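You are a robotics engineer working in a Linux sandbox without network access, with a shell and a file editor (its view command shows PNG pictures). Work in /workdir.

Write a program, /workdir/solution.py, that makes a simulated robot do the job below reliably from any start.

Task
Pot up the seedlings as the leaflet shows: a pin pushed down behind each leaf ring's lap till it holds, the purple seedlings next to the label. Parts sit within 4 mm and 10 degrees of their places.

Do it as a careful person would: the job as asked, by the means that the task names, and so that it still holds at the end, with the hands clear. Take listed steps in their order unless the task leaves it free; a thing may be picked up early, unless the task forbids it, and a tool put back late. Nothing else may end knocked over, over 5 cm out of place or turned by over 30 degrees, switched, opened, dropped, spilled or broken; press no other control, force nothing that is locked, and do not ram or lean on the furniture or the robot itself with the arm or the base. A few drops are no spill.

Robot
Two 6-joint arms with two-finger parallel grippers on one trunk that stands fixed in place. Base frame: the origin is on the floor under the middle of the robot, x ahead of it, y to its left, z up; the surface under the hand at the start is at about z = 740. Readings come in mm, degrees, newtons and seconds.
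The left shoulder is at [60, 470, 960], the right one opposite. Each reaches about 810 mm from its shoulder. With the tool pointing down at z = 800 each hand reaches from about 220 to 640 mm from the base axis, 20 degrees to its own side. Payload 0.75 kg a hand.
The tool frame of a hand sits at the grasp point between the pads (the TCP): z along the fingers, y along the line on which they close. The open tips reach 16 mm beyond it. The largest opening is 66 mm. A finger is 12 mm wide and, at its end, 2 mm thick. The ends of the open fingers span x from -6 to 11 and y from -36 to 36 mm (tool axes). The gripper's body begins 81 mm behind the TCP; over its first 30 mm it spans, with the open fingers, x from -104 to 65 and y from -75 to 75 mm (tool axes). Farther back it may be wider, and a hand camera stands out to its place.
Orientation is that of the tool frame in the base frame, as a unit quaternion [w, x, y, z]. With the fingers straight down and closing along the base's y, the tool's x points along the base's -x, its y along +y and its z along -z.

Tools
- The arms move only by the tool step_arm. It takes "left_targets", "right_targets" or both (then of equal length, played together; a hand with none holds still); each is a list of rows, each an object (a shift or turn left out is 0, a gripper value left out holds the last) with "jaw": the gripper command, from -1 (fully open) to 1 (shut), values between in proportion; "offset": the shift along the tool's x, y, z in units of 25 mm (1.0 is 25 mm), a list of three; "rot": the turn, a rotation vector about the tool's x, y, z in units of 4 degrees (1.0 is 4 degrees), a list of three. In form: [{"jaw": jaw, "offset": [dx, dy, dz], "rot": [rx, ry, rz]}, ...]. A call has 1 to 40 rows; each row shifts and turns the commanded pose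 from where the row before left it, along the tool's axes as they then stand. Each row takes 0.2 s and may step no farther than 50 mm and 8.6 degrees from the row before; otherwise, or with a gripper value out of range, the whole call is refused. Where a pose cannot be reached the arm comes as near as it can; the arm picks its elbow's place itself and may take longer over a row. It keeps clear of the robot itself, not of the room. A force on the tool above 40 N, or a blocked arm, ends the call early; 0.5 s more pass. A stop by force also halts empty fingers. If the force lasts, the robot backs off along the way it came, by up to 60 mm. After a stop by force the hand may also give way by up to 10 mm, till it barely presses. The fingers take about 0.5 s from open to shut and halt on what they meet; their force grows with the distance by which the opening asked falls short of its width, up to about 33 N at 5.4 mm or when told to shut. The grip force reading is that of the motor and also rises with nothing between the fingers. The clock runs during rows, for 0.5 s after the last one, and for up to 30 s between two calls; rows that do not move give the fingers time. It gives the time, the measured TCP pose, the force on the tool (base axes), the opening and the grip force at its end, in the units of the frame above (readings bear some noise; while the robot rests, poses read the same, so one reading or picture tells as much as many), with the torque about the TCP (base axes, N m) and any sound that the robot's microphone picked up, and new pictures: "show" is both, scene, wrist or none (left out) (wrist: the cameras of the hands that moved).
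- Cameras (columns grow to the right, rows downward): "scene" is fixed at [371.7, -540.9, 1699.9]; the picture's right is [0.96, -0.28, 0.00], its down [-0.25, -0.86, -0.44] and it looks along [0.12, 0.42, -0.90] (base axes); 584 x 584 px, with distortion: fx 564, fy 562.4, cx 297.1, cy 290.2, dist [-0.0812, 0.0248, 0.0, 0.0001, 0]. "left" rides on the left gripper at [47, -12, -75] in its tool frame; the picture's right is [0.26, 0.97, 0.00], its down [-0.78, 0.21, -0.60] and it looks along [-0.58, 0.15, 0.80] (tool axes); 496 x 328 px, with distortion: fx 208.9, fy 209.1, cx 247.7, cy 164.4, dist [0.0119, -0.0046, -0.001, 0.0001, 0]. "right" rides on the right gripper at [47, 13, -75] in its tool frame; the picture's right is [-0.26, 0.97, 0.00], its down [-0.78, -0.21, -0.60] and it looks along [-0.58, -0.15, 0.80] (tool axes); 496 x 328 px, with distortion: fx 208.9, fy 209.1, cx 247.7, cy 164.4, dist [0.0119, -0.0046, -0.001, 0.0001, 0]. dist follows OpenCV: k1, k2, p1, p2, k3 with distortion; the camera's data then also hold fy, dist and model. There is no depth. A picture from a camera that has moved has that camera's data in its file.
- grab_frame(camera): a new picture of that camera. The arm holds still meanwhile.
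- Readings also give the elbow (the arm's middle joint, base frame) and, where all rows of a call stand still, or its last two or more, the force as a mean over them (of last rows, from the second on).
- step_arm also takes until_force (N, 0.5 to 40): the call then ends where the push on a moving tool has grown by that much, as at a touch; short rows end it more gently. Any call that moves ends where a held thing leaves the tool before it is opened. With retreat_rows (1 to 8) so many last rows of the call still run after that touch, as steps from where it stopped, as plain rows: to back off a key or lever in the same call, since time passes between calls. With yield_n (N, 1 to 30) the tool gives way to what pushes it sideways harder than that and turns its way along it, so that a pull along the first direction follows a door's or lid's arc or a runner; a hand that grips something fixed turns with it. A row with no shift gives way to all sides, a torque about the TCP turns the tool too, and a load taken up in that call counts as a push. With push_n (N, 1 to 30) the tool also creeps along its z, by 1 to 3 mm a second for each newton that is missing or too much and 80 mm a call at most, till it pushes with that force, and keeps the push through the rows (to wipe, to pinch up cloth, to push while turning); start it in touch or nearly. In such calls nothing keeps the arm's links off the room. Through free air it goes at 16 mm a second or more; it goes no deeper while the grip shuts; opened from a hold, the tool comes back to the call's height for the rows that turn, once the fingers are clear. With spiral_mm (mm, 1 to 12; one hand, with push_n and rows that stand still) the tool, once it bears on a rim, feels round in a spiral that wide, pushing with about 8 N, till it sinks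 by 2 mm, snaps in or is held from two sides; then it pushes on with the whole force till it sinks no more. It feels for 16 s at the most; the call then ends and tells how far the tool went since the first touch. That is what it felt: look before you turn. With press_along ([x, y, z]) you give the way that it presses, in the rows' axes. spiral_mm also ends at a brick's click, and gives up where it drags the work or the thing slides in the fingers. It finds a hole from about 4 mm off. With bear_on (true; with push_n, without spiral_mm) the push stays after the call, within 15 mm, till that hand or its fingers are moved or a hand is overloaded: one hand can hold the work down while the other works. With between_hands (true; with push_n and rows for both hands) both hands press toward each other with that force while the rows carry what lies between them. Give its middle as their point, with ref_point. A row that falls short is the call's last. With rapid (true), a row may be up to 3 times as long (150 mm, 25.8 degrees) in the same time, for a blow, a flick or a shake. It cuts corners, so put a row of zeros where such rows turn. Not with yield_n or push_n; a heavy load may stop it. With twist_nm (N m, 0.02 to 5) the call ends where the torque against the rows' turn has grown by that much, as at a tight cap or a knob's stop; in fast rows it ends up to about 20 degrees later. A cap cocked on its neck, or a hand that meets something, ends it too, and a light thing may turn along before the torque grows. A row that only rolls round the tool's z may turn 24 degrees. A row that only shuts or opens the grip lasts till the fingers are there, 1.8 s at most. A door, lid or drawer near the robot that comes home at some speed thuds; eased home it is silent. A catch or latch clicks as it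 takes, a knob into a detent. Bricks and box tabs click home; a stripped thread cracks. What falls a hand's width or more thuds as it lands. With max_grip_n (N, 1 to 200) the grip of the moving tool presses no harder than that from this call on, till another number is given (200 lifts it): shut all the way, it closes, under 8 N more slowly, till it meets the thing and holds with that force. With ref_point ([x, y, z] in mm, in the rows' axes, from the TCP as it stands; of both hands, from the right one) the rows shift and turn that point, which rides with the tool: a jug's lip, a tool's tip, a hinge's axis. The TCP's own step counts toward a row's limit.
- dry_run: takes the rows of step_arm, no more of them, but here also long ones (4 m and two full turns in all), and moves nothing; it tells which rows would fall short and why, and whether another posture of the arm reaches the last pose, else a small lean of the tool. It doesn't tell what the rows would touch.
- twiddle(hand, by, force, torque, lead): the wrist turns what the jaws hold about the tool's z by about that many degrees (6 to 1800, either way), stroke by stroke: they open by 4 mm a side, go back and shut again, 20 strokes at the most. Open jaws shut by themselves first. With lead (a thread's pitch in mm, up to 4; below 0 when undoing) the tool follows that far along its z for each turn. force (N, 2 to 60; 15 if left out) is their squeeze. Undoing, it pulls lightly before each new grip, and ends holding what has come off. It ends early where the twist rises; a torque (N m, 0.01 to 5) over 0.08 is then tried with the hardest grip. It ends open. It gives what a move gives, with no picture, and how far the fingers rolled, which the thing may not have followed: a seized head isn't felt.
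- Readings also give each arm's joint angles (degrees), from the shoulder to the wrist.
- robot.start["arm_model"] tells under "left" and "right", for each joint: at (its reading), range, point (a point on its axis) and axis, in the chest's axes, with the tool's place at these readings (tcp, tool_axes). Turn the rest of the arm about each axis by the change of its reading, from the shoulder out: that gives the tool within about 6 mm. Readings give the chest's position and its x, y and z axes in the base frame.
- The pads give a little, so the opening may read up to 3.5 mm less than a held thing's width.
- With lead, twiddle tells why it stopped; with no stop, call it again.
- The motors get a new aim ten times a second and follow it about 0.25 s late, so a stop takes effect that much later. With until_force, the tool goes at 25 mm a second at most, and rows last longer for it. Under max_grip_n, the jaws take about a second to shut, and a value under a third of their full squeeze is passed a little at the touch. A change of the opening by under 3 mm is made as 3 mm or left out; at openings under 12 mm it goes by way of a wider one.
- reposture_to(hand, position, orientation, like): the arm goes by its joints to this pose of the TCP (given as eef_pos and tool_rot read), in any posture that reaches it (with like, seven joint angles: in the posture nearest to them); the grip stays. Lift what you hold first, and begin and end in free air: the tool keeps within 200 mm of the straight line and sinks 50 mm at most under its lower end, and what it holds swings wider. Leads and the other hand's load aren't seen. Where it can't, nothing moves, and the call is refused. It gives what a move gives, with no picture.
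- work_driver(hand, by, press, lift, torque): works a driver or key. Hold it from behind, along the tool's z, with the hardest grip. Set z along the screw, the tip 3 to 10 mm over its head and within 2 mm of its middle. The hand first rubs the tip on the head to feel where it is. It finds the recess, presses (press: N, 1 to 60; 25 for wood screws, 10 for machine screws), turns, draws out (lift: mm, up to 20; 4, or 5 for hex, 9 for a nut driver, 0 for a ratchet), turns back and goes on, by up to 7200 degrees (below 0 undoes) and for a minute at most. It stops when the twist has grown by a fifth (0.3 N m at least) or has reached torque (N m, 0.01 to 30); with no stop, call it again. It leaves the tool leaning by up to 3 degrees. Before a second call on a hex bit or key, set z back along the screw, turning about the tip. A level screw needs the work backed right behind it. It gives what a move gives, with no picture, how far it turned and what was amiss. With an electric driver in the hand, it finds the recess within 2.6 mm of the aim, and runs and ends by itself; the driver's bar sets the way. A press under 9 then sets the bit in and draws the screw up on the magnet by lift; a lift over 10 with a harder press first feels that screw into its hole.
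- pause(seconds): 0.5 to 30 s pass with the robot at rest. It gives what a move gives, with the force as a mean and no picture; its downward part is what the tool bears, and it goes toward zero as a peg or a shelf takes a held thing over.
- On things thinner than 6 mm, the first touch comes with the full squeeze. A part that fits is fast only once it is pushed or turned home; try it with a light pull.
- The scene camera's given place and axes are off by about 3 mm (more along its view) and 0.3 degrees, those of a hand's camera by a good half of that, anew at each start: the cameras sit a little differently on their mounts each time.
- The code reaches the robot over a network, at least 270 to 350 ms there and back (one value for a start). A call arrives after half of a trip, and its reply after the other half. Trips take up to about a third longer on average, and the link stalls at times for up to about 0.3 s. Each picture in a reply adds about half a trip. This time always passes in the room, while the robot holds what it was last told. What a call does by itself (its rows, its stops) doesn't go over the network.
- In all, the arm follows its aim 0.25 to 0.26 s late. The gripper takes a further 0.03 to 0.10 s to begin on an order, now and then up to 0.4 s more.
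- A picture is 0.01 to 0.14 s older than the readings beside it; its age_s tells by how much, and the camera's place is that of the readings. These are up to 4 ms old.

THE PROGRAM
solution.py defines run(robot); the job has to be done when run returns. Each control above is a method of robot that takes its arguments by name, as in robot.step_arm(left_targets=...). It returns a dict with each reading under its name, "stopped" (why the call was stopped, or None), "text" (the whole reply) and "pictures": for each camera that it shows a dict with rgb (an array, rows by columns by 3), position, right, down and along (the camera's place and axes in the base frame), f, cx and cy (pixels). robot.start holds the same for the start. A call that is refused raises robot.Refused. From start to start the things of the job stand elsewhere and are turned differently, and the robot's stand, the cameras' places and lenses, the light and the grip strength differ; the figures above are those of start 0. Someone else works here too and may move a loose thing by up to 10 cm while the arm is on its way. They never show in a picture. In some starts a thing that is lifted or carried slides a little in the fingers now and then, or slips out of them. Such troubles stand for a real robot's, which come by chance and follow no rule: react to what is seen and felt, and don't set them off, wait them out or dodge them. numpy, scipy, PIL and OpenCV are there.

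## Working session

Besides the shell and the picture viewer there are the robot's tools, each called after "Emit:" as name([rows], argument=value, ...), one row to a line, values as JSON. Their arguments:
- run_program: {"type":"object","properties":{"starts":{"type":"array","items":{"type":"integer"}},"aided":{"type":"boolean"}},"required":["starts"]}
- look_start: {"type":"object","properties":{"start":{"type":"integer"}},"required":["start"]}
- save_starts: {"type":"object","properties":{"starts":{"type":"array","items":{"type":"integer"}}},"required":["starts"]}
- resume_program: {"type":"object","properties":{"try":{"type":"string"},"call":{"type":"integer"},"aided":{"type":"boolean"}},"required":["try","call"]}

Start 0 reads:
time: 0.0
left_eef_pos: [287.0, 30.3, 1057.5]
left_tool_rot: [-0.006, 0.003, 1.0, 0.011]
left_force: [0.8, -1.3, 0.0]
left_torque: [0.03, 0.01, 0.02]
left_width: 66.0
left_grip_force: 0.1
left_joint angles: [62.7, 31.9, 0.0, 43.9, 0.0, 105.7, 62.3]
left_elbow: [156.0, 283.9, 1183.0]
right_eef_pos: [408.8, -330.9, 1072.3]
right_tool_rot: [-0.01, -0.002, 1.0, -0.003]
right_force: [0.3, 0.6, -0.5]
right_torque: [0.01, 0.01, -0.01]
right_width: 66.0
right_grip_force: 0.0
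right_joint angles: [21.8, 4.0, 0.0, 82.7, 0.1, 94.5, 21.5]
right_elbow: [135.0, -440.1, 1255.0]
chest position: [0.1, -0.1, 960.1]
chest axes: [[1.0, 0.0, 0.0], [0.0, 1.0, 0.0], [0.0, 0.0, 1.0]]
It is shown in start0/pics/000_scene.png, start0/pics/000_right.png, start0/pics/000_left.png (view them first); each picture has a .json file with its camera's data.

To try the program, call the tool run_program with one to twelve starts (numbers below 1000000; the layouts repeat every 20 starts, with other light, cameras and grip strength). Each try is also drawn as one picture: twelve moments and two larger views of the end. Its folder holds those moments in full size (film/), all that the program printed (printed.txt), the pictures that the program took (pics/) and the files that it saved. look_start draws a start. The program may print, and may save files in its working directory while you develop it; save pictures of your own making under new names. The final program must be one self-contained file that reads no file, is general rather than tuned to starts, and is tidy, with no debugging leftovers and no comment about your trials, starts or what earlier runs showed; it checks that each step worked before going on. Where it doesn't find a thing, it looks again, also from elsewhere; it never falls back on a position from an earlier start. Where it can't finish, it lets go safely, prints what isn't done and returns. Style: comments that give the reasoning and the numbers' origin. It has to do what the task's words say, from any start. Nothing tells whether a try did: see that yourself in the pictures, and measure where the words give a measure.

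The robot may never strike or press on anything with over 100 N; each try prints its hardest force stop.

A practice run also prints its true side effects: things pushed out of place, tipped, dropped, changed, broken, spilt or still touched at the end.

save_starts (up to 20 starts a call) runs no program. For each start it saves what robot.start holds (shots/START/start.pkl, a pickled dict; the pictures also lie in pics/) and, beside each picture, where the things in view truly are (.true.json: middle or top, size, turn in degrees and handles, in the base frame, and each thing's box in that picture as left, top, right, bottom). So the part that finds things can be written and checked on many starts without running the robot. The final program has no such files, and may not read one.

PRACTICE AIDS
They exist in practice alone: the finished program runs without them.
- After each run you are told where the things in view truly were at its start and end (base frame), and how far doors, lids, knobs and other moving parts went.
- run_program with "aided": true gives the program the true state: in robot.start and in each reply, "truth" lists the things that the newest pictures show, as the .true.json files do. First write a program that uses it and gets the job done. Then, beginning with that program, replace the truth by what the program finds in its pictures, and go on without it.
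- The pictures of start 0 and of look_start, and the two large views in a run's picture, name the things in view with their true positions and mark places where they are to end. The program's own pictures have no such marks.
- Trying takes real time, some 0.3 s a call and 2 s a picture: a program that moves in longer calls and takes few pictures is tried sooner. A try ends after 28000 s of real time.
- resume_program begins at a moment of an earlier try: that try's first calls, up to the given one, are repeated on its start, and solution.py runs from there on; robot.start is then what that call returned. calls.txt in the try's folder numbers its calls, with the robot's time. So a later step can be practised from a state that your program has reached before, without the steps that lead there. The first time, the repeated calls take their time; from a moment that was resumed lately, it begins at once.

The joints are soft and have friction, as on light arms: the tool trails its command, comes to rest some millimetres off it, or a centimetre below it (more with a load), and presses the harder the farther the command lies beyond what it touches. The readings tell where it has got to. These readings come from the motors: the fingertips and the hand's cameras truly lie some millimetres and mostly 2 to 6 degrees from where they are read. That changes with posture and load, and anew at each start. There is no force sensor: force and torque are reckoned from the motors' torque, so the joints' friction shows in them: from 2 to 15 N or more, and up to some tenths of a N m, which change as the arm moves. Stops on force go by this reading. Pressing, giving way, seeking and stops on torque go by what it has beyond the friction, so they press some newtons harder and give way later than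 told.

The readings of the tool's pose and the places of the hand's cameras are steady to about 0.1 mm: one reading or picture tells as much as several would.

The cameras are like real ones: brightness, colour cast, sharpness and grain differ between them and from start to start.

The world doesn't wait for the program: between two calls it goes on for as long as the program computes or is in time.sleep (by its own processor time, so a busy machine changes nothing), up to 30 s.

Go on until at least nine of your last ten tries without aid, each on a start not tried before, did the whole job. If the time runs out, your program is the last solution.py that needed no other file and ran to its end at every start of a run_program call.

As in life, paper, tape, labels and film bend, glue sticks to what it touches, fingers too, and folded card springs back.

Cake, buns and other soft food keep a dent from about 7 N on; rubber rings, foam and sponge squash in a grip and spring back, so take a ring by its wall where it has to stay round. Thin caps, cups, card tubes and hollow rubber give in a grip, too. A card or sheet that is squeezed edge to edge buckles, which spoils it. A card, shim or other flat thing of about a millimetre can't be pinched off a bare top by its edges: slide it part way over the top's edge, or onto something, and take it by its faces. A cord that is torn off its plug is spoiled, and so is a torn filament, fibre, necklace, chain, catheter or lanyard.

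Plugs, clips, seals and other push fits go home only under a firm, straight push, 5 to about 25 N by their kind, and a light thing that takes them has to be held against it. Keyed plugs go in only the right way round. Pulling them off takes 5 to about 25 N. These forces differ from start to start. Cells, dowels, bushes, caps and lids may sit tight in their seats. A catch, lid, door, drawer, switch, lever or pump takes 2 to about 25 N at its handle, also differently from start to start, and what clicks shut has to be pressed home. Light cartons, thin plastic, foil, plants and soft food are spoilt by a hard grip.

```bash
cd /workdir; ls -laR . | head -50; cat start0/pics/*.json; nproc; free -g; python3 -V
```

```text
.:
total 16
drwxr-xr-x  4 agent agent 4096 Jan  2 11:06 .
drwxr-xr-x 22 root  root  4096 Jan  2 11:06 ..
drwxr-xr-x  2 agent agent 4096 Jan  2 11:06 pics
drwxr-xr-x  3 agent agent 4096 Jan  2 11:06 start0

./pics:
total 8
drwxr-xr-x 2 agent agent 4096 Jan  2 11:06 .
drwxr-xr-x 4 agent agent 4096 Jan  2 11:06 ..

./start0:
total 12
drwxr-xr-x 3 agent agent 4096 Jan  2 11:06 .
drwxr-xr-x 4 agent agent 4096 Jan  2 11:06 ..
drwxr-xr-x 2 agent agent 4096 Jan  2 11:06 pics

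./start0/pics:
total 920
drwxr-xr-x 2 agent agent   4096 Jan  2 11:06 .
drwxr-xr-x 3 agent agent   4096 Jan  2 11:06 ..
-rw-r--r-- 1 agent agent    273 Jan  1  1970 000_left.json
-rw-r--r-- 1 agent agent 230028 Jan  1  1970 000_left.png
-rw-r--r-- 1 agent agent    276 Jan  1  1970 000_right.json
-rw-r--r-- 1 agent agent 227231 Jan  1  1970 000_right.png
-rw-r--r-- 1 agent agent    272 Jan  1  1970 000_scene.json
-rw-r--r-- 1 agent agent 455688 Jan  1  1970 000_scene.png
{"position": [241.6, 16.7, 1132.5], "right": [-0.2505, 0.9678, 0.0248], "down": [0.7843, 0.1878, 0.5912], "along": [0.5675, 0.1675, -0.8061], "f": 208.9, "cx": 247.7, "cy": 164.4, "fy": 209.1, "dist": [0.0119, -0.0046, -0.001, 0.0001, 0], "model": "radial", "age_s": 0.034}{"position": [362.9, -317.2, 1149.9], "right": [0.2526, 0.9675, -0.0123], "down": [0.789, -0.1987, 0.5813], "along": [0.5599, -0.1565, -0.8136], "f": 208.9, "cx": 247.7, "cy": 164.4, "fy": 209.1, "dist": [0.0119, -0.0046, -0.001, 0.0001, 0], "model": "radial", "age_s": 0.038}{"position": [371.7, -540.9, 1699.9], "right": [0.9605, -0.2783, 0.0], "down": [-0.2503, -0.8637, -0.4374], "along": [0.1217, 0.4201, -0.8993], "f": 564.0, "cx": 297.1, "cy": 290.2, "fy": 562.4, "dist": [-0.0812, 0.0248, 0.0, 0.0001, 0], "model": "radial", "age_s": 0.104}2
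               total        used        free      shared  buff/cache   available
Mem:               3           0           3           0           0           3
Swap:              0           0           0
Python 3.13.15
```

View /workdir/start0/pics/000_scene.png

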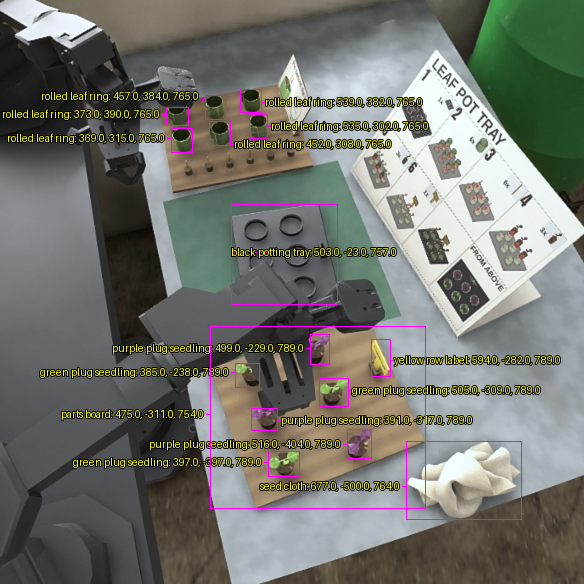

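View /workdir/start0/pics/000_right.png

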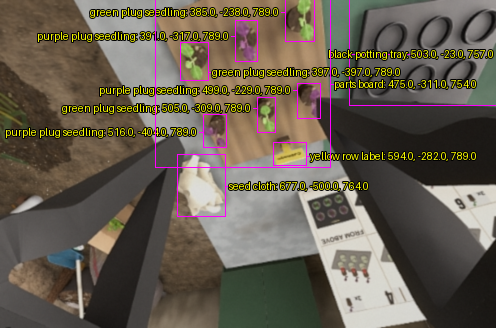

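View /workdir/start0/pics/000_left.png

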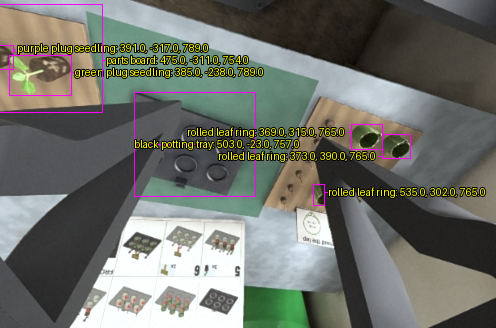

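Emit:
save_starts(starts=[0,1,2,3,4,5,6,7])

```text
shots/0: start.pkl, pics/000_scene.true.json, pics/000_right.true.json, pics/000_left.true.json
shots/1: start.pkl, pics/000_scene.true.json, pics/000_right.true.json, pics/000_left.true.json
shots/2: start.pkl, pics/000_scene.true.json, pics/000_right.true.json, pics/000_left.true.json
shots/3: start.pkl, pics/000_scene.true.json, pics/000_right.true.json, pics/000_left.true.json
shots/4: start.pkl, pics/000_scene.true.json, pics/000_right.true.json, pics/000_left.true.json
shots/5: start.pkl, pics/000_scene.true.json, pics/000_right.true.json, pics/000_left.true.json
shots/6: start.pkl, pics/000_scene.true.json, pics/000_right.true.json, pics/000_left.true.json
shots/7: start.pkl, pics/000_scene.true.json, pics/000_right.true.json, pics/000_left.true.json
```

```bash
cd /workdir; ls -R shots/0; cat shots/0/pics/000_scene.true.json; echo; python3 -c "
import pickle
d=pickle.load(open('shots/0/start.pkl','rb'))
for k,v in d.items():
    if k=='pictures':
        for c,p in v.items(): print(c,{a:(b if a!='rgb' else b.shape) for a,b in p.items()})
    else: print(k,repr(v))
"; pip list 2>/dev/null
```

```text
shots/0:
pics
start.pkl

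shots/0/pics:
000_left.json
000_left.png
000_left.true.json
000_right.json
000_right.png
000_right.true.json
000_scene.json
000_scene.png
000_scene.true.json
{"time_s": 0.0, "things": [{"name": "black potting tray", "centre": [503.0, -23.0, 757.0], "size": [230.0, 180.0, 34.0], "yaw": -97.0, "tilt": 0, "foot_top_z": [740.0, 774.0], "box": [231, 204, 337, 304]}, {"name": "rolled leaf ring", "centre": [373.0, 390.0, 765.0], "size": [38.0, 43.0, 34.0], "yaw": -78.0, "tilt": 0, "foot_top_z": [748.0, 782.0], "box": [166, 107, 188, 125]}, {"name": "green plug seedling", "centre": [385.0, -238.0, 789.0], "size": [33.0, 46.0, 81.0], "yaw": -86.0, "tilt": 0, "foot_top_z": [748.0, 829.0], "box": [235, 363, 259, 387]}, {"name": "rolled leaf ring", "centre": [369.0, 315.0, 765.0], "size": [38.0, 43.0, 34.0], "yaw": -133.0, "tilt": 0, "foot_top_z": [748.0, 782.0], "box": [171, 128, 192, 152]}, {"name": "green plug seedling", "centre": [505.0, -309.0, 789.0], "size": [33.0, 46.0, 81.0], "yaw": -86.0, "tilt": 0, "foot_top_z": [748.0, 829.0], "box": [319, 378, 348, 406]}, {"name": "rolled leaf ring", "centre": [457.0, 384.0, 765.0], "size": [38.0, 43.0, 34.0], "yaw": -33.0, "tilt": 0, "foot_top_z": [748.0, 782.0], "box": [205, 95, 225, 119]}, {"name": "green plug seedling", "centre": [397.0, -397.0, 789.0], "size": [33.0, 46.0, 81.0], "yaw": -86.0, "tilt": 0, "foot_top_z": [748.0, 829.0], "box": [268, 451, 299, 476]}, {"name": "rolled leaf ring", "centre": [452.0, 308.0, 765.0], "size": [38.0, 43.0, 34.0], "yaw": -88.0, "tilt": 0, "foot_top_z": [748.0, 782.0], "box": [209, 121, 230, 145]}, {"name": "purple plug seedling", "centre": [499.0, -229.0, 789.0], "size": [33.0, 46.0, 81.0], "yaw": -86.0, "tilt": 0, "foot_top_z": [748.0, 829.0], "box": [310, 334, 329, 364]}, {"name": "rolled leaf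 ring", "centre": [539.0, 382.0, 765.0], "size": [38.0, 43.0, 34.0], "yaw": -113.0, "tilt": 0, "foot_top_z": [748.0, 782.0], "box": [240, 89, 261, 112]}, {"name": "purple plug seedling", "centre": [391.0, -317.0, 789.0], "size": [33.0, 46.0, 81.0], "yaw": -86.0, "tilt": 0, "foot_top_z": [748.0, 829.0], "box": [251, 408, 277, 430]}, {"name": "rolled leaf ring", "centre": [535.0, 302.0, 765.0], "size": [38.0, 43.0, 34.0], "yaw": -58.0, "tilt": 0, "foot_top_z": [748.0, 782.0], "box": [249, 114, 267, 138]}, {"name": "purple plug seedling", "centre": [516.0, -404.0, 789.0], "size": [33.0, 46.0, 81.0], "yaw": 121.0, "tilt": 0, "foot_top_z": [748.0, 829.0], "box": [347, 429, 371, 458]}, {"name": "yellow row label", "centre": [594.0, -282.0, 789.0], "size": [56.0, 2.0, 82.0], "yaw": -86.0, "tilt": 2, "foot_top_z": [748.0, 830.0], "box": [371, 339, 390, 376]}, {"name": "parts board", "centre": [475.0, -311.0, 754.0], "size": [250.0, 300.0, 28.0], "yaw": -86.0, "tilt": 0, "foot_top_z": [740.0, 768.0], "box": [210, 326, 425, 508]}, {"name": "seed cloth", "centre": [677.0, -500.0, 764.0], "corners": [[627.0, -546.0, 748.0], [769.0, -518.0, 741.0], [728.0, -454.0, 753.0], [578.0, -481.0, 754.0]], "top_z": 813.0, "own_corners": [[578.0, -481.0, 754.0], [652.0, -509.0, 741.0], [769.0, -518.0, 741.0], [669.0, -460.0, 778.0]], "lies_open": 0.14, "box": [406, 441, 521, 519]}]}
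stopped None
text 'time: 0.0\nleft_eef_pos: [287.0, 30.3, 1057.5]\nleft_tool_rot: [-0.006, 0.003, 1.0, 0.011]\nleft_force: [0.8, -1.3, 0.0]\nleft_torque: [0.03, 0.01, 0.02]\nleft_width: 66.0\nleft_grip_force: 0.1\nleft_joint angles: [62.7, 31.9, 0.0, 43.9, 0.0, 105.7, 62.3]\nleft_elbow: [156.0, 283.9, 1183.0]\nright_eef_pos: [408.8, -330.9, 1072.3]\nright_tool_rot: [-0.01, -0.002, 1.0, -0.003]\nright_force: [0.3, 0.6, -0.5]\nright_torque: [0.01, 0.01, -0.01]\nright_width: 66.0\nright_grip_force: 0.0\nright_joint angles: [21.8, 4.0, 0.0, 82.7, 0.1, 94.5, 21.5]\nright_elbow: [135.0, -440.1, 1255.0]\nchest position: [0.1, -0.1, 960.1]\nchest axes: [[1.0, 0.0, 0.0], [0.0, 1.0, 0.0], [0.0, 0.0, 1.0]]'
time 0.0
left_eef_pos [287.0, 30.3, 1057.5]
left_tool_rot [-0.006, 0.003, 1.0, 0.011]
left_force [0.8, -1.3, 0.0]
left_torque [0.03, 0.01, 0.02]
left_width 66.0
left_grip_force 0.1
left_joint angles [62.7, 31.9, 0.0, 43.9, 0.0, 105.7, 62.3]
left_elbow [156.0, 283.9, 1183.0]
right_eef_pos [408.8, -330.9, 1072.3]
right_tool_rot [-0.01, -0.002, 1.0, -0.003]
right_force [0.3, 0.6, -0.5]
right_torque [0.01, 0.01, -0.01]
right_width 66.0
right_grip_force 0.0
right_joint angles [21.8, 4.0, 0.0, 82.7, 0.1, 94.5, 21.5]
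right_elbow [135.0, -440.1, 1255.0]
chest position [0.1, -0.1, 960.1]
chest axes [[1.0, 0.0, 0.0], [0.0, 1.0, 0.0], [0.0, 0.0, 1.0]]
scene {'position': array([ 371.7, -540.9, 1699.9]), 'right': array([ 0.9605, -0.2783,  0.    ]), 'down': array([-0.2503, -0.8637, -0.4374]), 'along': array([ 0.1217,  0.4201, -0.8993]), 'f': 564.0, 'cx': 297.1, 'cy': 290.2, 'fy': 562.4, 'dist': array([-0.0812,  0.0248,  0.    ,  0.0001,  0.    ]), 'model': 'radial', 'age_s': 0.104, 'rgb': (584, 584, 3)}
right {'position': array([ 362.9, -317.2, 1149.9]), 'right': array([ 0.2526,  0.9675, -0.0123]), 'down': array([ 0.789 , -0.1987,  0.5813]), 'along': array([ 0.5599, -0.1565, -0.8136]), 'f': 208.9, 'cx': 247.7, 'cy': 164.4, 'fy': 209.1, 'dist': array([ 0.0119, -0.0046, -0.001 ,  0.0001,  0.    ]), 'model': 'radial', 'age_s': 0.038, 'rgb': (328, 496, 3)}
left {'position': array([ 241.6,   16.7, 1132.5]), 'right': array([-0.2505,  0.9678,  0.0248]), 'down': array([0.7843, 0.1878, 0.5912]), 'along': array([ 0.5675,  0.1675, -0.8061]), 'f': 208.9, 'cx': 247.7, 'cy': 164.4, 'fy': 209.1, 'dist': array([ 0.0119, -0.0046, -0.001 ,  0.0001,  0.    ]), 'model': 'radial', 'age_s': 0.034, 'rgb': (328, 496, 3)}
arm_model {'left': {'at': [62.68, 31.88, 0.0, 43.85, 0.04, 105.7, 62.33], 'range': [[-175.0, 175.0], [-104.0, 70.0], [0.0, 0.0], [2.0, 178.0], [-175.0, 175.0], [-105.0, 126.0], [-175.0, 175.0]], 'point': [[60.0, 470.0, -48.1], [60.0, 470.0, 0.0], [60.0, 470.0, 0.0], [155.9, 284.3, 223.3], [244.9, 112.1, 272.6], [289.3, 26.0, 297.2], [288.1, 28.3, 192.5]], 'axis': [[0.0, 0.0, -1.0], [0.8885, 0.4589, 0.0], [0.0, 0.0, 0.0], [0.8885, 0.4589, 0.0], [-0.4448, 0.8611, -0.2464], [0.8886, 0.4588, -0.0006], [0.012, -0.022, 0.9997]], 'slides': [False, False, False, False, False, False, False], 'tcp': [287.0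, 30.3, 97.5], 'tool_axes': [[-0.9999, 0.0054, 0.0114], [0.0057, 0.9997, 0.0219], [-0.0113, 0.022, -0.9997]]}, 'right': {'at': [21.75, 4.01, 0.0, 82.73, 0.05, 94.54, 21.54], 'range': [[-175.0, 175.0], [-104.0, 70.0], [0.0, 0.0], [2.0, 178.0], [-175.0, 175.0], [-105.0, 126.0], [-175.0, 175.0]], 'point': [[60.0, -470.0, -48.0], [60.0, -470.0, 0.0], [60.0, -470.0, 0.0], [134.6, -440.2, 295.1], [320.1, -366.2, 306.5], [412.8, -329.2, 312.2], [410.6, -330.0, 207.5]], 'axis': [[0.0, 0.0, 1.0], [-0.3706, 0.9288, 0.0], [0.0, 0.0, 0.0], [-0.3706, 0.9288, 0.0], [0.9273, 0.37, 0.0569], [-0.3706, 0.9288, 0.0009], [-0.021, -0.0074, -0.9998]], 'slides': [False, False, False, False, False, False, False], 'tcp': [408.7, -330.7, 112.5], 'tool_axes': [[-0.9998, -0.0028, 0.0202], [-0.003, 1.0, -0.0073], [-0.0202, -0.0074, -0.9998]]}}
```

```bash
cd /workdir; mkdir -p tmp; python3 -c "
import cv2, numpy as np
ims=[cv2.imread(f'shots/{i}/pics/000_scene.png') for i in range(8)]
cv2.imwrite('tmp/a.png', np.vstack([np.hstack(ims[:2]),np.hstack(ims[2:4])]))
cv2.imwrite('tmp/b.png', np.vstack([np.hstack(ims[4:6]),np.hstack(ims[6:8])]))
im=ims[0][30:350,340:584]
cv2.imwrite('tmp/c.png', cv2.resize(im,None,fx=4,fy=4,interpolation=cv2.INTER_CUBIC))
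"
```

```text
(no output)
```

View /workdir/tmp/a.png

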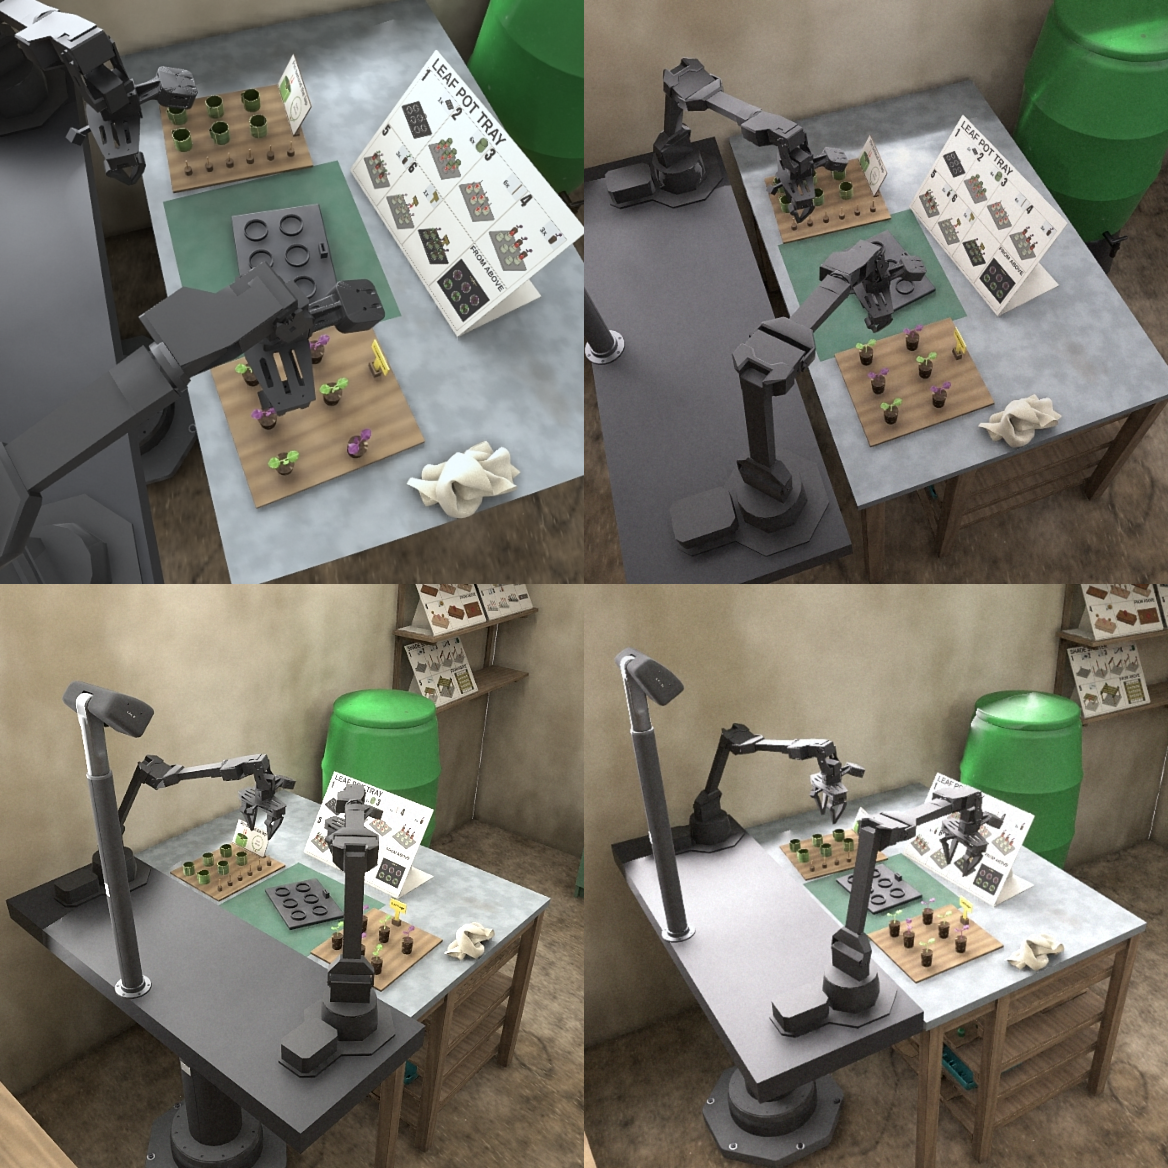

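View /workdir/tmp/b.png

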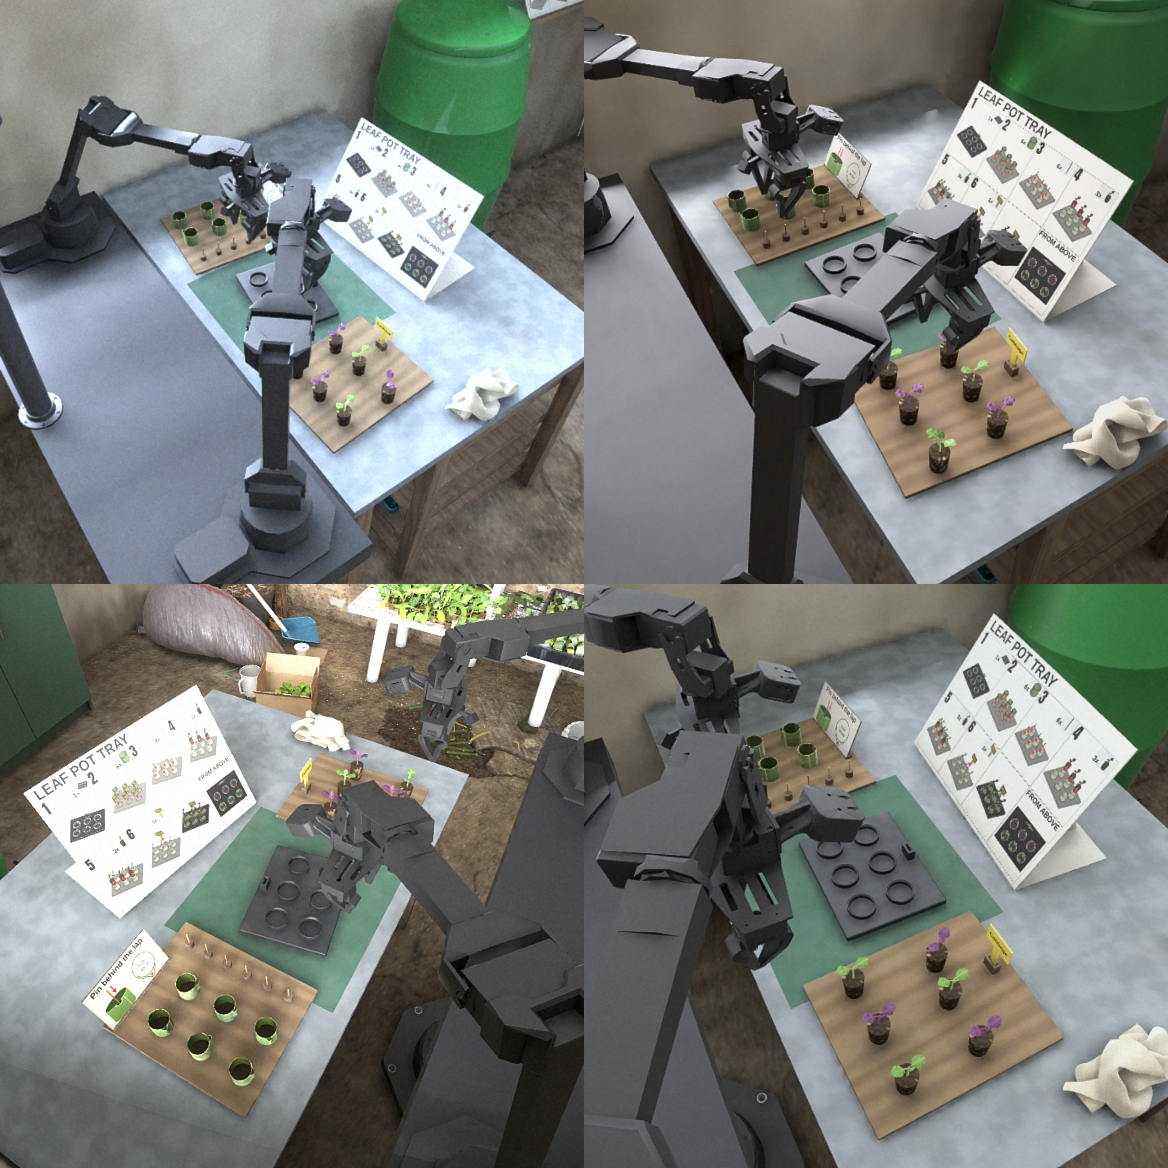

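View /workdir/tmp/c.png

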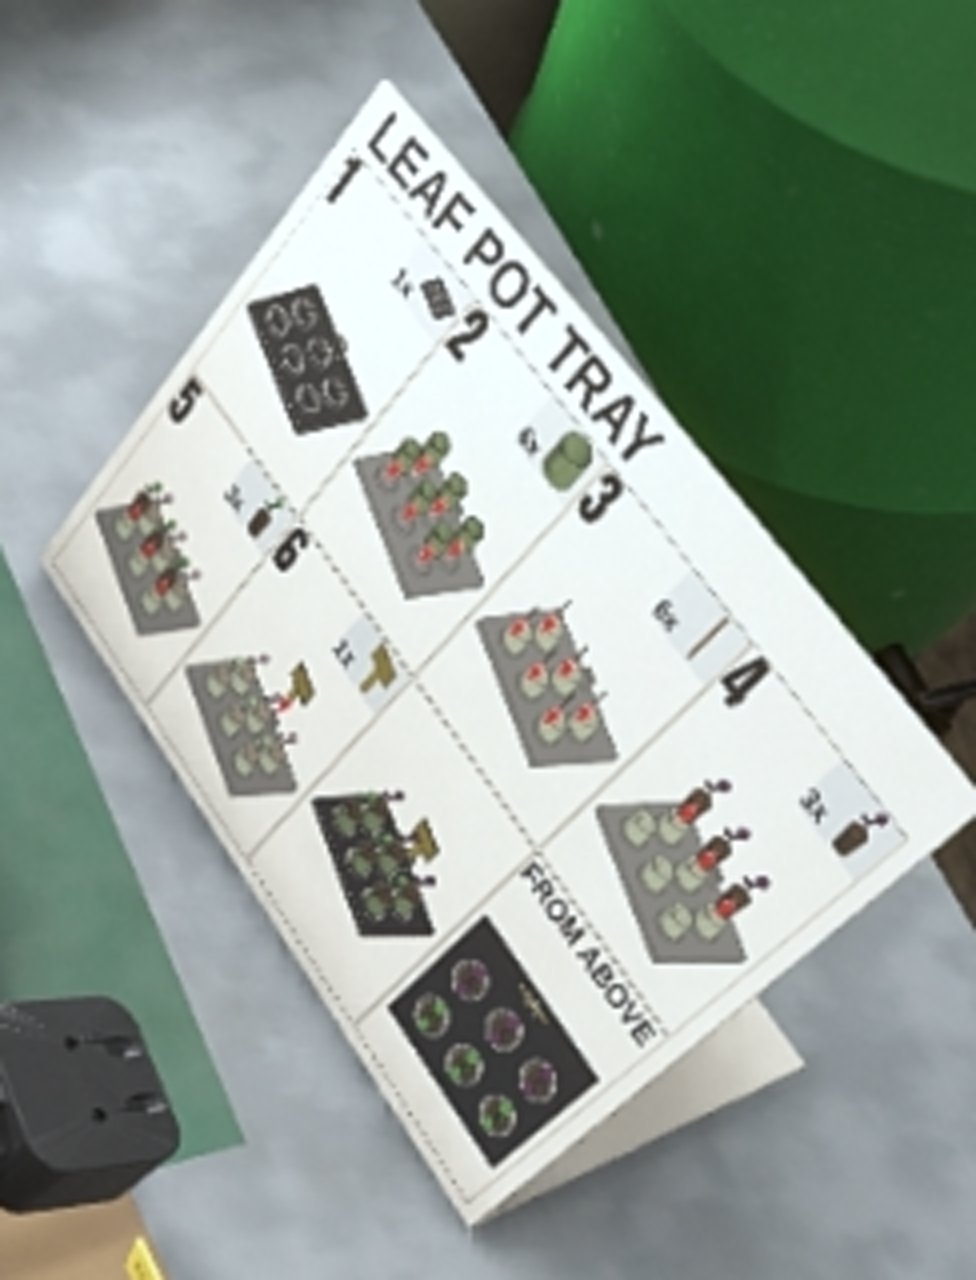

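Emit:
save_starts(starts=[8,9,10,11,12,13,14,15,16,17,18,19])

```text
shots/8: start.pkl, pics/000_scene.true.json, pics/000_right.true.json, pics/000_left.true.json
shots/9: start.pkl, pics/000_scene.true.json, pics/000_right.true.json, pics/000_left.true.json
shots/10: start.pkl, pics/000_scene.true.json, pics/000_right.true.json, pics/000_left.true.json
shots/11: start.pkl, pics/000_scene.true.json, pics/000_right.true.json, pics/000_left.true.json
shots/12: start.pkl, pics/000_scene.true.json, pics/000_right.true.json, pics/000_left.true.json
shots/13: start.pkl, pics/000_scene.true.json, pics/000_right.true.json, pics/000_left.true.json
shots/14: start.pkl, pics/000_scene.true.json, pics/000_right.true.json, pics/000_left.true.json
shots/15: start.pkl, pics/000_scene.true.json, pics/000_right.true.json, pics/000_left.true.json
shots/16: start.pkl, pics/000_scene.true.json, pics/000_right.true.json, pics/000_left.true.json
shots/17: start.pkl, pics/000_scene.true.json, pics/000_right.true.json, pics/000_left.true.json
shots/18: start.pkl, pics/000_scene.true.json, pics/000_right.true.json, pics/000_left.true.json
shots/19: start.pkl, pics/000_scene.true.json, pics/000_right.true.json, pics/000_left.true.json
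```

```bash
cd /workdir; python3 -c "
import json,pickle,numpy as np
for s in range(20):
    th={}
    d=pickle.load(open(f'shots/{s}/start.pkl','rb'))
    print('---',s,d['left_eef_pos'],d['right_eef_pos'],d['chest position'],d['scene']['position'],d['scene']['f'],d['scene']['rgb'].shape,d['left']['f'],d['left']['rgb'].shape)
    t=json.load(open(f'shots/{s}/pics/000_scene.true.json'))['things']
    print(' | '.join(f\"{x['name'].split()[0][:3]}{x['name'].split()[-1][:4]} {x['centre'][0]:.0f},{x['centre'][1]:.0f},{x['centre'][2]:.0f},{x.get('yaw',0):.0f}\" for x in sorted(t,key=lambda x:x['name'])))
"
```

```text
Traceback (most recent call last):
  File "<string>", line 6, in <module>
    print('---',s,d['left_eef_pos'],d['right_eef_pos'],d['chest position'],d['scene']['position'],d['scene']['f'],d['scene']['rgb'].shape,d['left']['f'],d['left']['rgb'].shape)
                                                                           ~^^^^^^^^^
KeyError: 'scene'
```

```bash
cd /workdir; python3 -c "
import json,pickle,numpy as np
for s in range(20):
    th={}
    d=pickle.load(open(f'shots/{s}/start.pkl','rb'));P=d['pictures']
    print('---',s,d['left_eef_pos'],d['right_eef_pos'],P['scene']['position'],P['scene']['f'],P['scene']['rgb'].shape,P['left']['f'],P['right']['f'],P['left']['rgb'].shape)
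    t=json.load(open(f'shots/{s}/pics/000_scene.true.json'))['things']
    print(' | '.join(f\"{x['name'].split()[0][:3]}{x['name'].split()[-1][:2]} {x['centre'][0]:.0f},{x['centre'][1]:.0f},{x['centre'][2]:.0f},{x.get('yaw',0):.0f}\" for x in sorted(t,key=lambda x:x['name'])))
"
```

```text
--- 0 [287.0, 30.3, 1057.5] [408.8, -330.9, 1072.3] [ 371.7 -540.9 1699.9] 564.0 (584, 584, 3) 208.9 208.9 (328, 496, 3)
blatr 503,-23,757,-97 | grese 385,-238,789,-86 | grese 505,-309,789,-86 | grese 397,-397,789,-86 | parbo 475,-311,754,-86 | purse 499,-229,789,-86 | purse 391,-317,789,-86 | purse 516,-404,789,121 | rolri 373,390,765,-78 | rolri 369,315,765,-133 | rolri 457,384,765,-33 | rolri 452,308,765,-88 | rolri 539,382,765,-113 | rolri 535,302,765,-58 | seecl 677,-500,764,0 | yella 594,-282,789,-86
--- 1 [282.7, 63.6, 1047.6] [357.9, -214.1, 976.1] [  94.4 -995.  2212.9] 721.8 (584, 584, 3) 208.9 208.9 (328, 496, 3)
blatr 475,45,757,-79 | grese 352,-185,789,-90 | grese 468,-264,789,-90 | grese 354,-345,789,-90 | parbo 438,-264,754,-90 | purse 467,-184,789,-90 | purse 353,-265,789,-90 | purse 469,-344,789,-90 | rolri 313,424,765,-78 | rolri 309,348,765,-133 | rolri 397,418,765,-33 | rolri 392,342,765,-88 | rolri 479,417,765,-113 | rolri 475,337,765,-58 | seecl 626,-451,764,0 | yella 559,-243,789,-90
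--- 2 [285.4, 47.4, 1065.9] [367.8, -198.1, 1030.6] [ -908.1 -1241.4  1995.5] 721.8 (584, 584, 3) 208.9 208.9 (328, 496, 3)
blatr 452,42,757,-115 | grese 349,-185,789,-88 | grese 466,-261,789,-88 | grese 339,-335,789,109 | parbo 436,-262,754,-88 | purse 464,-181,789,-88 | purse 351,-265,789,-88 | purse 469,-341,789,-88 | rolri 317,441,765,-75 | rolri 318,366,765,-130 | rolri 401,440,765,-30 | rolri 400,364,765,-85 | rolri 483,443,765,-110 | rolri 484,362,765,-55 | yella 557,-239,789,-88
--- 3 [285.2, 45.1, 1043.1] [457.0, -344.9, 1011.5] [ -565.7 -1623.1  1968.3] 721.8 (584, 584, 3) 208.9 208.9 (328, 496, 3)
blatr 438,24,757,-89 | grese 345,-215,789,-90 | grese 460,-295,789,-90 | grese 345,-375,789,-90 | parbo 430,-295,754,-90 | purse 460,-215,789,-90 | purse 351,-280,789,151 | purse 460,-375,789,-90 | rolri 322,385,765,-80 | rolri 316,309,765,-135 | rolri 406,376,765,-35 | rolri 398,300,765,-90 | rolri 487,372,765,-115 | rolri 481,291,765,-60 | seecl 626,-501,764,0 | yella 551,-275,789,-90
--- 4 [343.2, 83.3, 998.9] [312.0, -166.1, 1079.4] [-248.4 -966.3 2075.6] 721.8 (584, 584, 3) 208.9 208.9 (328, 496, 3)
blatr 436,53,757,-99 | grese 316,-167,789,-86 | grese 436,-239,789,-86 | grese 327,-326,789,-86 | palpi 329,281,768,175 | palpi 373,277,768,175 | palpi 417,272,768,175 | purse 431,-159,789,-86 | purse 321,-247,789,-86 | purse 441,-336,789,143 | rolri 341,435,765,-81 | rolri 334,360,765,-136 | rolri 425,426,765,-36 | rolri 416,350,765,-91 | rolri 499,341,765,-61 | yella 525,-213,789,-86
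--- 5 [338.1, 101.0, 1017.0] [431.0, -240.5, 974.7] [   2.4 -782.4 1699.9] 721.8 (584, 584, 3) 208.9 208.9 (328, 496, 3)
blatr 521,111,757,-88 | grese 413,-126,789,-97 | grese 518,-218,789,-97 | grese 395,-304,789,26 | parbo 488,-215,754,-97 | purse 527,-139,789,-97 | purse 404,-205,789,-97 | purse 509,-298,789,-97 | rolri 385,466,765,-75 | rolri 385,391,765,-130 | rolri 469,464,765,-30 | rolri 468,388,765,-85 | rolri 551,467,765,-110 | rolri 551,386,765,-55 | seecl 676,-401,764,0 | yella 611,-209,789,-97
--- 6 [384.0, 161.9, 951.8] [375.5, -181.6, 1001.6] [ 256.6  596.6 1590.1] 490.3 (584, 584, 3) 208.9 208.9 (328, 496, 3)
blatr 520,96,757,-80 | grese 449,-136,789,-88 | grese 567,-212,789,-88 | grese 435,-279,789,-177 | palpi 433,299,768,180 | palpi 565,298,768,180 | purse 564,-132,789,-88 | purse 452,-216,789,-88 | purse 570,-292,789,-88 | rolri 431,454,765,-76 | rolri 431,379,765,-131 | rolri 516,452,765,-31 | rolri 514,376,765,-86 | rolri 598,454,765,-111 | rolri 597,374,765,-56 | yella 657,-188,789,-88
--- 7 [319.8, 150.7, 1033.3] [269.0, -105.5, 1068.7] [ 249.8 -441.  1535.7] 583.0 (584, 584, 3) 208.9 208.9 (328, 496, 3)
blatr 519,131,757,-92 | grese 395,-65,789,-90 | grese 510,-145,789,-90 | grese 395,-225,789,-90 | parbo 480,-145,754,-90 | parbo 487,448,786,-88 | purse 524,-83,789,-62 | purse 395,-145,789,-90 | purse 510,-225,789,-90 | rolri 365,513,765,-73 | rolri 368,438,765,-128 | rolri 449,515,765,-28 | rolri 450,439,765,-83 | rolri 530,521,765,-108 | rolri 534,441,765,-53 | yella 601,-125,789,-90
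--- 8 [284.7, 50.8, 1056.5] [388.8, -270.2, 1008.2] [ 345.9  267.7 1772.9] 468.6 (584, 584, 3) 208.9 208.9 (328, 496, 3)
blatr 530,-12,757,-101 | grese 399,-222,789,-95 | grese 506,-313,789,-95 | grese 384,-382,789,-95 | parbo 476,-310,754,-95 | purse 522,-254,789,-95 | purse 392,-302,789,-95 | purse 499,-393,789,-95 | rolri 361,370,765,-77 | rolri 359,294,765,-132 | rolri 445,366,765,-32 | rolri 442,290,765,-87 | rolri 527,366,765,-112 | rolri 525,286,765,-57 | seecl 676,-501,764,0 | yella 599,-301,789,-95
--- 9 [270.5, 104.3, 1057.7] [362.2, -208.1, 1028.0] [ 243.2  260.2 1785.4] 515.9 (584, 584, 3) 208.9 208.9 (328, 496, 3)
blatr 477,103,757,-100 | grese 345,-115,789,-90 | grese 460,-195,789,-90 | grese 345,-275,789,-90 | parbo 430,-195,754,-90 | purse 460,-115,789,-90 | purse 345,-195,789,-90 | purse 460,-275,789,-90 | rolri 320,481,765,-74 | rolri 322,405,765,-129 | rolri 404,481,765,-29 | rolri 405,405,765,-84 | rolri 486,486,765,-109 | rolri 488,406,765,-54 | seecl 626,-401,764,0 | yella 551,-175,789,-90
--- 10 [352.0, 21.3, 1027.7] [343.4, -237.8, 1068.7] [-327.8 -846.2 2168. ] 721.8 (584, 584, 3) 208.9 208.9 (328, 496, 3)
blatr 408,19,757,-91 | grese 281,-239,789,-83 | grese 405,-305,789,-83 | grese 287,-411,789,-171 | palpi 268,237,768,174 | palpi 311,232,768,174 | purse 395,-225,789,-83 | purse 291,-319,789,-83 | purse 415,-384,789,-83 | rolri 282,391,765,-81 | rolri 274,316,765,-136 | rolri 365,380,765,-36 | rolri 356,305,765,-91 | rolri 447,374,765,-116 | rolri 439,294,765,-61 | yella 493,-273,789,-83
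--- 11 [286.3, 37.7, 1050.9] [427.8, -329.7, 972.8] [  -64.9 -1205.7  1970.7] 721.8 (584, 584, 3) 208.9 208.9 (328, 496, 3)
blatr 437,-2,757,-97 | grese 336,-233,789,-80 | grese 464,-291,789,-80 | grese 365,-391,789,-80 | parbo 434,-297,754,-80 | purse 449,-213,789,-80 | purse 351,-312,789,-80 | purse 478,-370,789,-80 | rolri 326,367,765,-75 | rolri 326,291,765,-130 | rolri 410,365,765,-30 | rolri 409,289,765,-85 | rolri 492,368,765,-110 | rolri 492,288,765,-55 | seecl 626,-501,764,0 | yella 549,-255,789,-80
--- 12 [375.9, 182.2, 980.5] [364.7, -201.9, 1002.6] [ 295.8 -822.2 1825.7] 721.8 (584, 584, 3) 208.9 208.9 (328, 496, 3)
blatr 480,97,757,-74 | grese 386,-106,789,162 | grese 507,-204,789,-94 | grese 386,-275,789,-94 | palpi 371,315,768,-179 | palpi 415,315,768,-179 | purse 513,-124,789,-94 | purse 392,-196,789,-94 | purse 501,-284,789,-94 | rolri 366,470,765,-74 | rolri 368,394,765,-129 | rolri 451,469,765,-29 | rolri 450,393,765,-84 | rolri 532,473,765,-109 | rolri 533,392,765,-54 | yella 599,-191,789,-94
--- 13 [344.5, 75.2, 1028.4] [420.0, -359.6, 1036.6] [ -59.5 -892.1 2245.4] 721.8 (584, 584, 3) 208.9 208.9 (328, 496, 3)
blatr 473,-17,757,-76 | grese 388,-249,789,59 | grese 501,-313,789,-89 | grese 387,-395,789,-89 | parbo 471,-314,754,-89 | parbo 501,285,786,-93 | purse 499,-233,789,-89 | purse 386,-315,789,-89 | purse 502,-393,789,-89 | rolri 385,361,765,-78 | rolri 381,285,765,-133 | rolri 469,355,765,-33 | rolri 551,354,765,-113 | rolri 547,273,765,-58 | seecl 676,-501,764,0 | yella 591,-292,789,-89
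--- 14 [284.1, 57.4, 1051.9] [410.2, -221.5, 978.2] [ 141.5 -793.5 1798.7] 721.8 (584, 584, 3) 208.9 208.9 (328, 496, 3)
blatr 512,27,757,-100 | grese 378,-175,789,160 | grese 510,-245,789,-90 | grese 395,-325,789,-90 | parbo 480,-245,754,-90 | purse 510,-177,789,-150 | purse 394,-263,789,152 | purse 510,-325,789,-90 | rolri 399,456,765,-88 | rolri 382,382,765,-143 | rolri 481,435,765,-43 | rolri 462,361,765,-98 | rolri 561,420,765,-123 | rolri 543,341,765,-68 | seecl 676,-451,764,0 | yella 601,-225,789,-90
--- 15 [338.3, 101.9, 1032.3] [433.9, -330.7, 1053.1] [  259.7 -1440.7  1768.1] 721.8 (584, 584, 3) 208.9 208.9 (328, 496, 3)
blatr 456,43,757,-99 | grese 334,-195,789,-84 | grese 456,-263,789,-84 | grese 350,-354,789,-84 | parbo 426,-266,754,-84 | purse 448,-183,789,-84 | purse 342,-274,789,-84 | purse 464,-342,789,-84 | rolri 320,427,765,-75 | rolri 320,351,765,-130 | rolri 404,425,765,-30 | rolri 403,349,765,-85 | rolri 486,428,765,-110 | rolri 486,347,765,-55 | seecl 627,-450,764,0 | yella 544,-234,789,-84
--- 16 [329.5, 128.0, 1019.5] [345.9, -233.8, 997.9] [ 378.6 -575.8 1556. ] 613.1 (584, 584, 3) 208.9 208.9 (328, 496, 3)
blatr 536,40,757,-103 | grese 423,-177,789,-137 | grese 553,-241,789,-86 | grese 444,-328,789,-86 | parbo 523,-243,754,-86 | parbo 540,336,786,-92 | purse 548,-161,789,-86 | purse 439,-248,789,-86 | purse 559,-321,789,-86 | rolri 423,410,765,-77 | rolri 420,334,765,-132 | rolri 507,405,765,-32 | rolri 503,329,765,-87 | rolri 589,405,765,-112 | rolri 586,325,765,-57 | yella 643,-215,789,-86
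--- 17 [346.8, 68.7, 1022.0] [362.1, -207.4, 1042.7] [ 348.5 -527.  1694.6] 617.3 (584, 584, 3) 208.9 208.9 (328, 496, 3)
blatr 440,36,757,-89 | grese 346,-155,789,-97 | grese 450,-249,789,-97 | grese 326,-314,789,-97 | palpi 321,271,768,-177 | palpi 365,274,768,-177 | purse 460,-170,789,-97 | purse 336,-235,789,-97 | purse 440,-328,789,-97 | rolri 309,425,765,-72 | rolri 314,350,765,-127 | rolri 393,429,765,-27 | rolri 396,353,765,-82 | rolri 474,437,765,-107 | rolri 479,357,765,-52 | yella 543,-240,789,-97
--- 18 [320.1, 150.2, 1026.4] [317.2, -155.7, 1033.8] [ 246.1 -483.4 1620.2] 603.2 (584, 584, 3) 208.9 208.9 (328, 496, 3)
blatr 425,86,757,-109 | grese 334,-134,789,-86 | grese 454,-206,789,-86 | grese 344,-294,789,-86 | parbo 424,-208,754,-86 | parbo 446,417,786,-82 | purse 448,-126,789,-86 | purse 339,-214,789,-86 | purse 459,-286,789,-86 | rolri 318,469,765,-67 | rolri 329,394,765,-122 | rolri 401,479,765,-22 | rolri 410,403,765,-77 | rolri 494,494,765,-117 | rolri 493,413,765,-47 | yella 543,-180,789,-86
--- 19 [337.3, 102.0, 994.2] [386.1, -262.8, 999.6] [ -86.8  570.5 1923.7] 721.8 (584, 584, 3) 208.9 208.9 (328, 496, 3)
blatr 455,57,757,-96 | grese 332,-169,789,108 | grese 459,-248,789,-90 | grese 345,-329,789,-90 | palpi 313,249,768,-180 | palpi 357,249,768,-180 | purse 459,-168,789,-90 | purse 344,-249,789,-90 | purse 460,-328,789,-90 | rolri 310,404,765,-75 | rolri 307,335,765,91 | rolri 394,403,765,-30 | rolri 393,327,765,-85 | rolri 476,406,765,-110 | rolri 476,325,765,-55 | yella 550,-228,789,-90
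```

```bash
cd /workdir; mkdir -p dev; cat > dev/lib0.py <<'EOF'
import numpy as np, cv2, pickle
from scipy.spatial.transform import Rotation as Rot

def q2R(q): return Rot.from_quat([q[1],q[2],q[3],q[0]]).as_matrix()
DOWN=np.diag([-1.,1,-1])
def Rz(d): return Rot.from_euler('z',d,degrees=True).as_matrix()
def Ry(d): return Rot.from_euler('y',d,degrees=True).as_matrix()
def Rx(d): return Rot.from_euler('x',d,degrees=True).as_matrix()
LOG=[]
class Arm:
    def __init__(s,robot,side):
        s.robot=robot; s.side=side; s.take(robot.start); s.cp=s.p.copy(); s.cR=s.R.copy(); s.jaw=-1
    def take(s,r):
        s.r=r; s.p=np.array(r[s.side+'_eef_pos'],float); s.R=q2R(r[s.side+'_tool_rot'])
    def rows(s,p,R,jaw=None,step=30,turn=6,n=None):
        rv=Rot.from_matrix(s.cR.T@R).as_rotvec()
        d=np.array(p,float)-s.cp
        if n is None: n=max(1,int(np.ceil(max(np.linalg.norm(d)/step,np.degrees(np.linalg.norm(rv))/turn))))
        out=[];Rc=s.cR
        if jaw is not None: s.jaw=jaw
        for i in range(n):
            out.append(dict(jaw=float(s.jaw),offset=(Rc.T@d/n/25).tolist(),rot=(np.degrees(rv)/n/4).tolist()))
            Rc=Rc@Rot.from_rotvec(rv/n).as_matrix()
        s.cp=np.array(p,float);s.cR=R
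        return out
    def go(s,p,R=None,jaw=None,show=None,step=30,turn=6,n=None,tag='',**kw):
        R=s.cR if R is None else R
        rows=s.rows(p,R,jaw,step,turn,n)
        while rows:
            k=dict(kw)
            if show and len(rows)<=40: k['show']=show
            r=s.robot.step_arm(**{s.side+'_targets':rows[:40]},**k); rows=rows[40:]
            s.take(r)
        s.rep(tag)
        LOG.append((tag,r))
        return r
    def rep(s,tag=''):
        r=s.r
        print(tag,s.side,'t',r['time'],'cmd',s.cp.round(1),'err',(s.p-s.cp).round(1),'rot',np.degrees(Rot.from_matrix(s.R@s.cR.T).as_rotvec()).round(1),'F',r[s.side+'_force'],'w',r[s.side+'_width'],r[s.side+'_grip_force'],'J',r[s.side+'_joint angles'],r['stopped'])
EOF
cat > dev/e1.py <<'EOF'
def run(robot):
    L=Arm(robot,'left');R=Arm(robot,'right')
    r=L.go([400,330,950],DOWN,show='both',tag='a'); print(r['text'])
    L.go([400,330,950],DOWN,tag='still')
    L.go([470,340,860],DOWN,show='wrist',tag='card')
    L.go([510,350,840],Ry(-20)@DOWN,show='wrist',tag='card2')
    L.go([452,308,830],DOWN,show='wrist',tag='ring')
    L.go([452,308,805],DOWN,show='wrist',tag='ring')
    L.go([452,308,820],Ry(30)@DOWN,show='wrist',tag='ring')
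    L.go([452,235,820],DOWN,show='wrist',tag='pin')
    L.go([452,235,820],DOWN,jaw=1,n=4,show='wrist',tag='pin')
    L.go([452,235,820],Rz(-60)@DOWN,jaw=-1,show='wrist',tag='pin')
    R.go([400,-330,950],DOWN,show='wrist',tag='a')
    L.go([480,20,850],Rz(-30)@DOWN,show='wrist',tag='tray')
    L.go([540,0,830],Rz(-30)@DOWN,show='wrist',tag='tray')
    L.go([540,60,950],Rz(-20)@Ry(-30)@DOWN,show='wrist',tag='leaflet')
    L.go([600,60,950],Rz(-20)@Ry(-30)@DOWN,show='wrist',tag='leaflet')
    L.go([600,-40,950],Rz(-30)@Ry(-30)@DOWN,show='wrist',tag='leaflet')
    L.go([400,330,950],DOWN,tag='a')
    R.go([391,-317,870],DOWN,show='wrist',tag='seed')
    R.go([560,-282,870],DOWN,show='both',tag='label')
    pickle.dump(LOG,open('log.pkl','wb'))
EOF
cat dev/lib0.py dev/e1.py > solution.py
```

```text
(no output)
```

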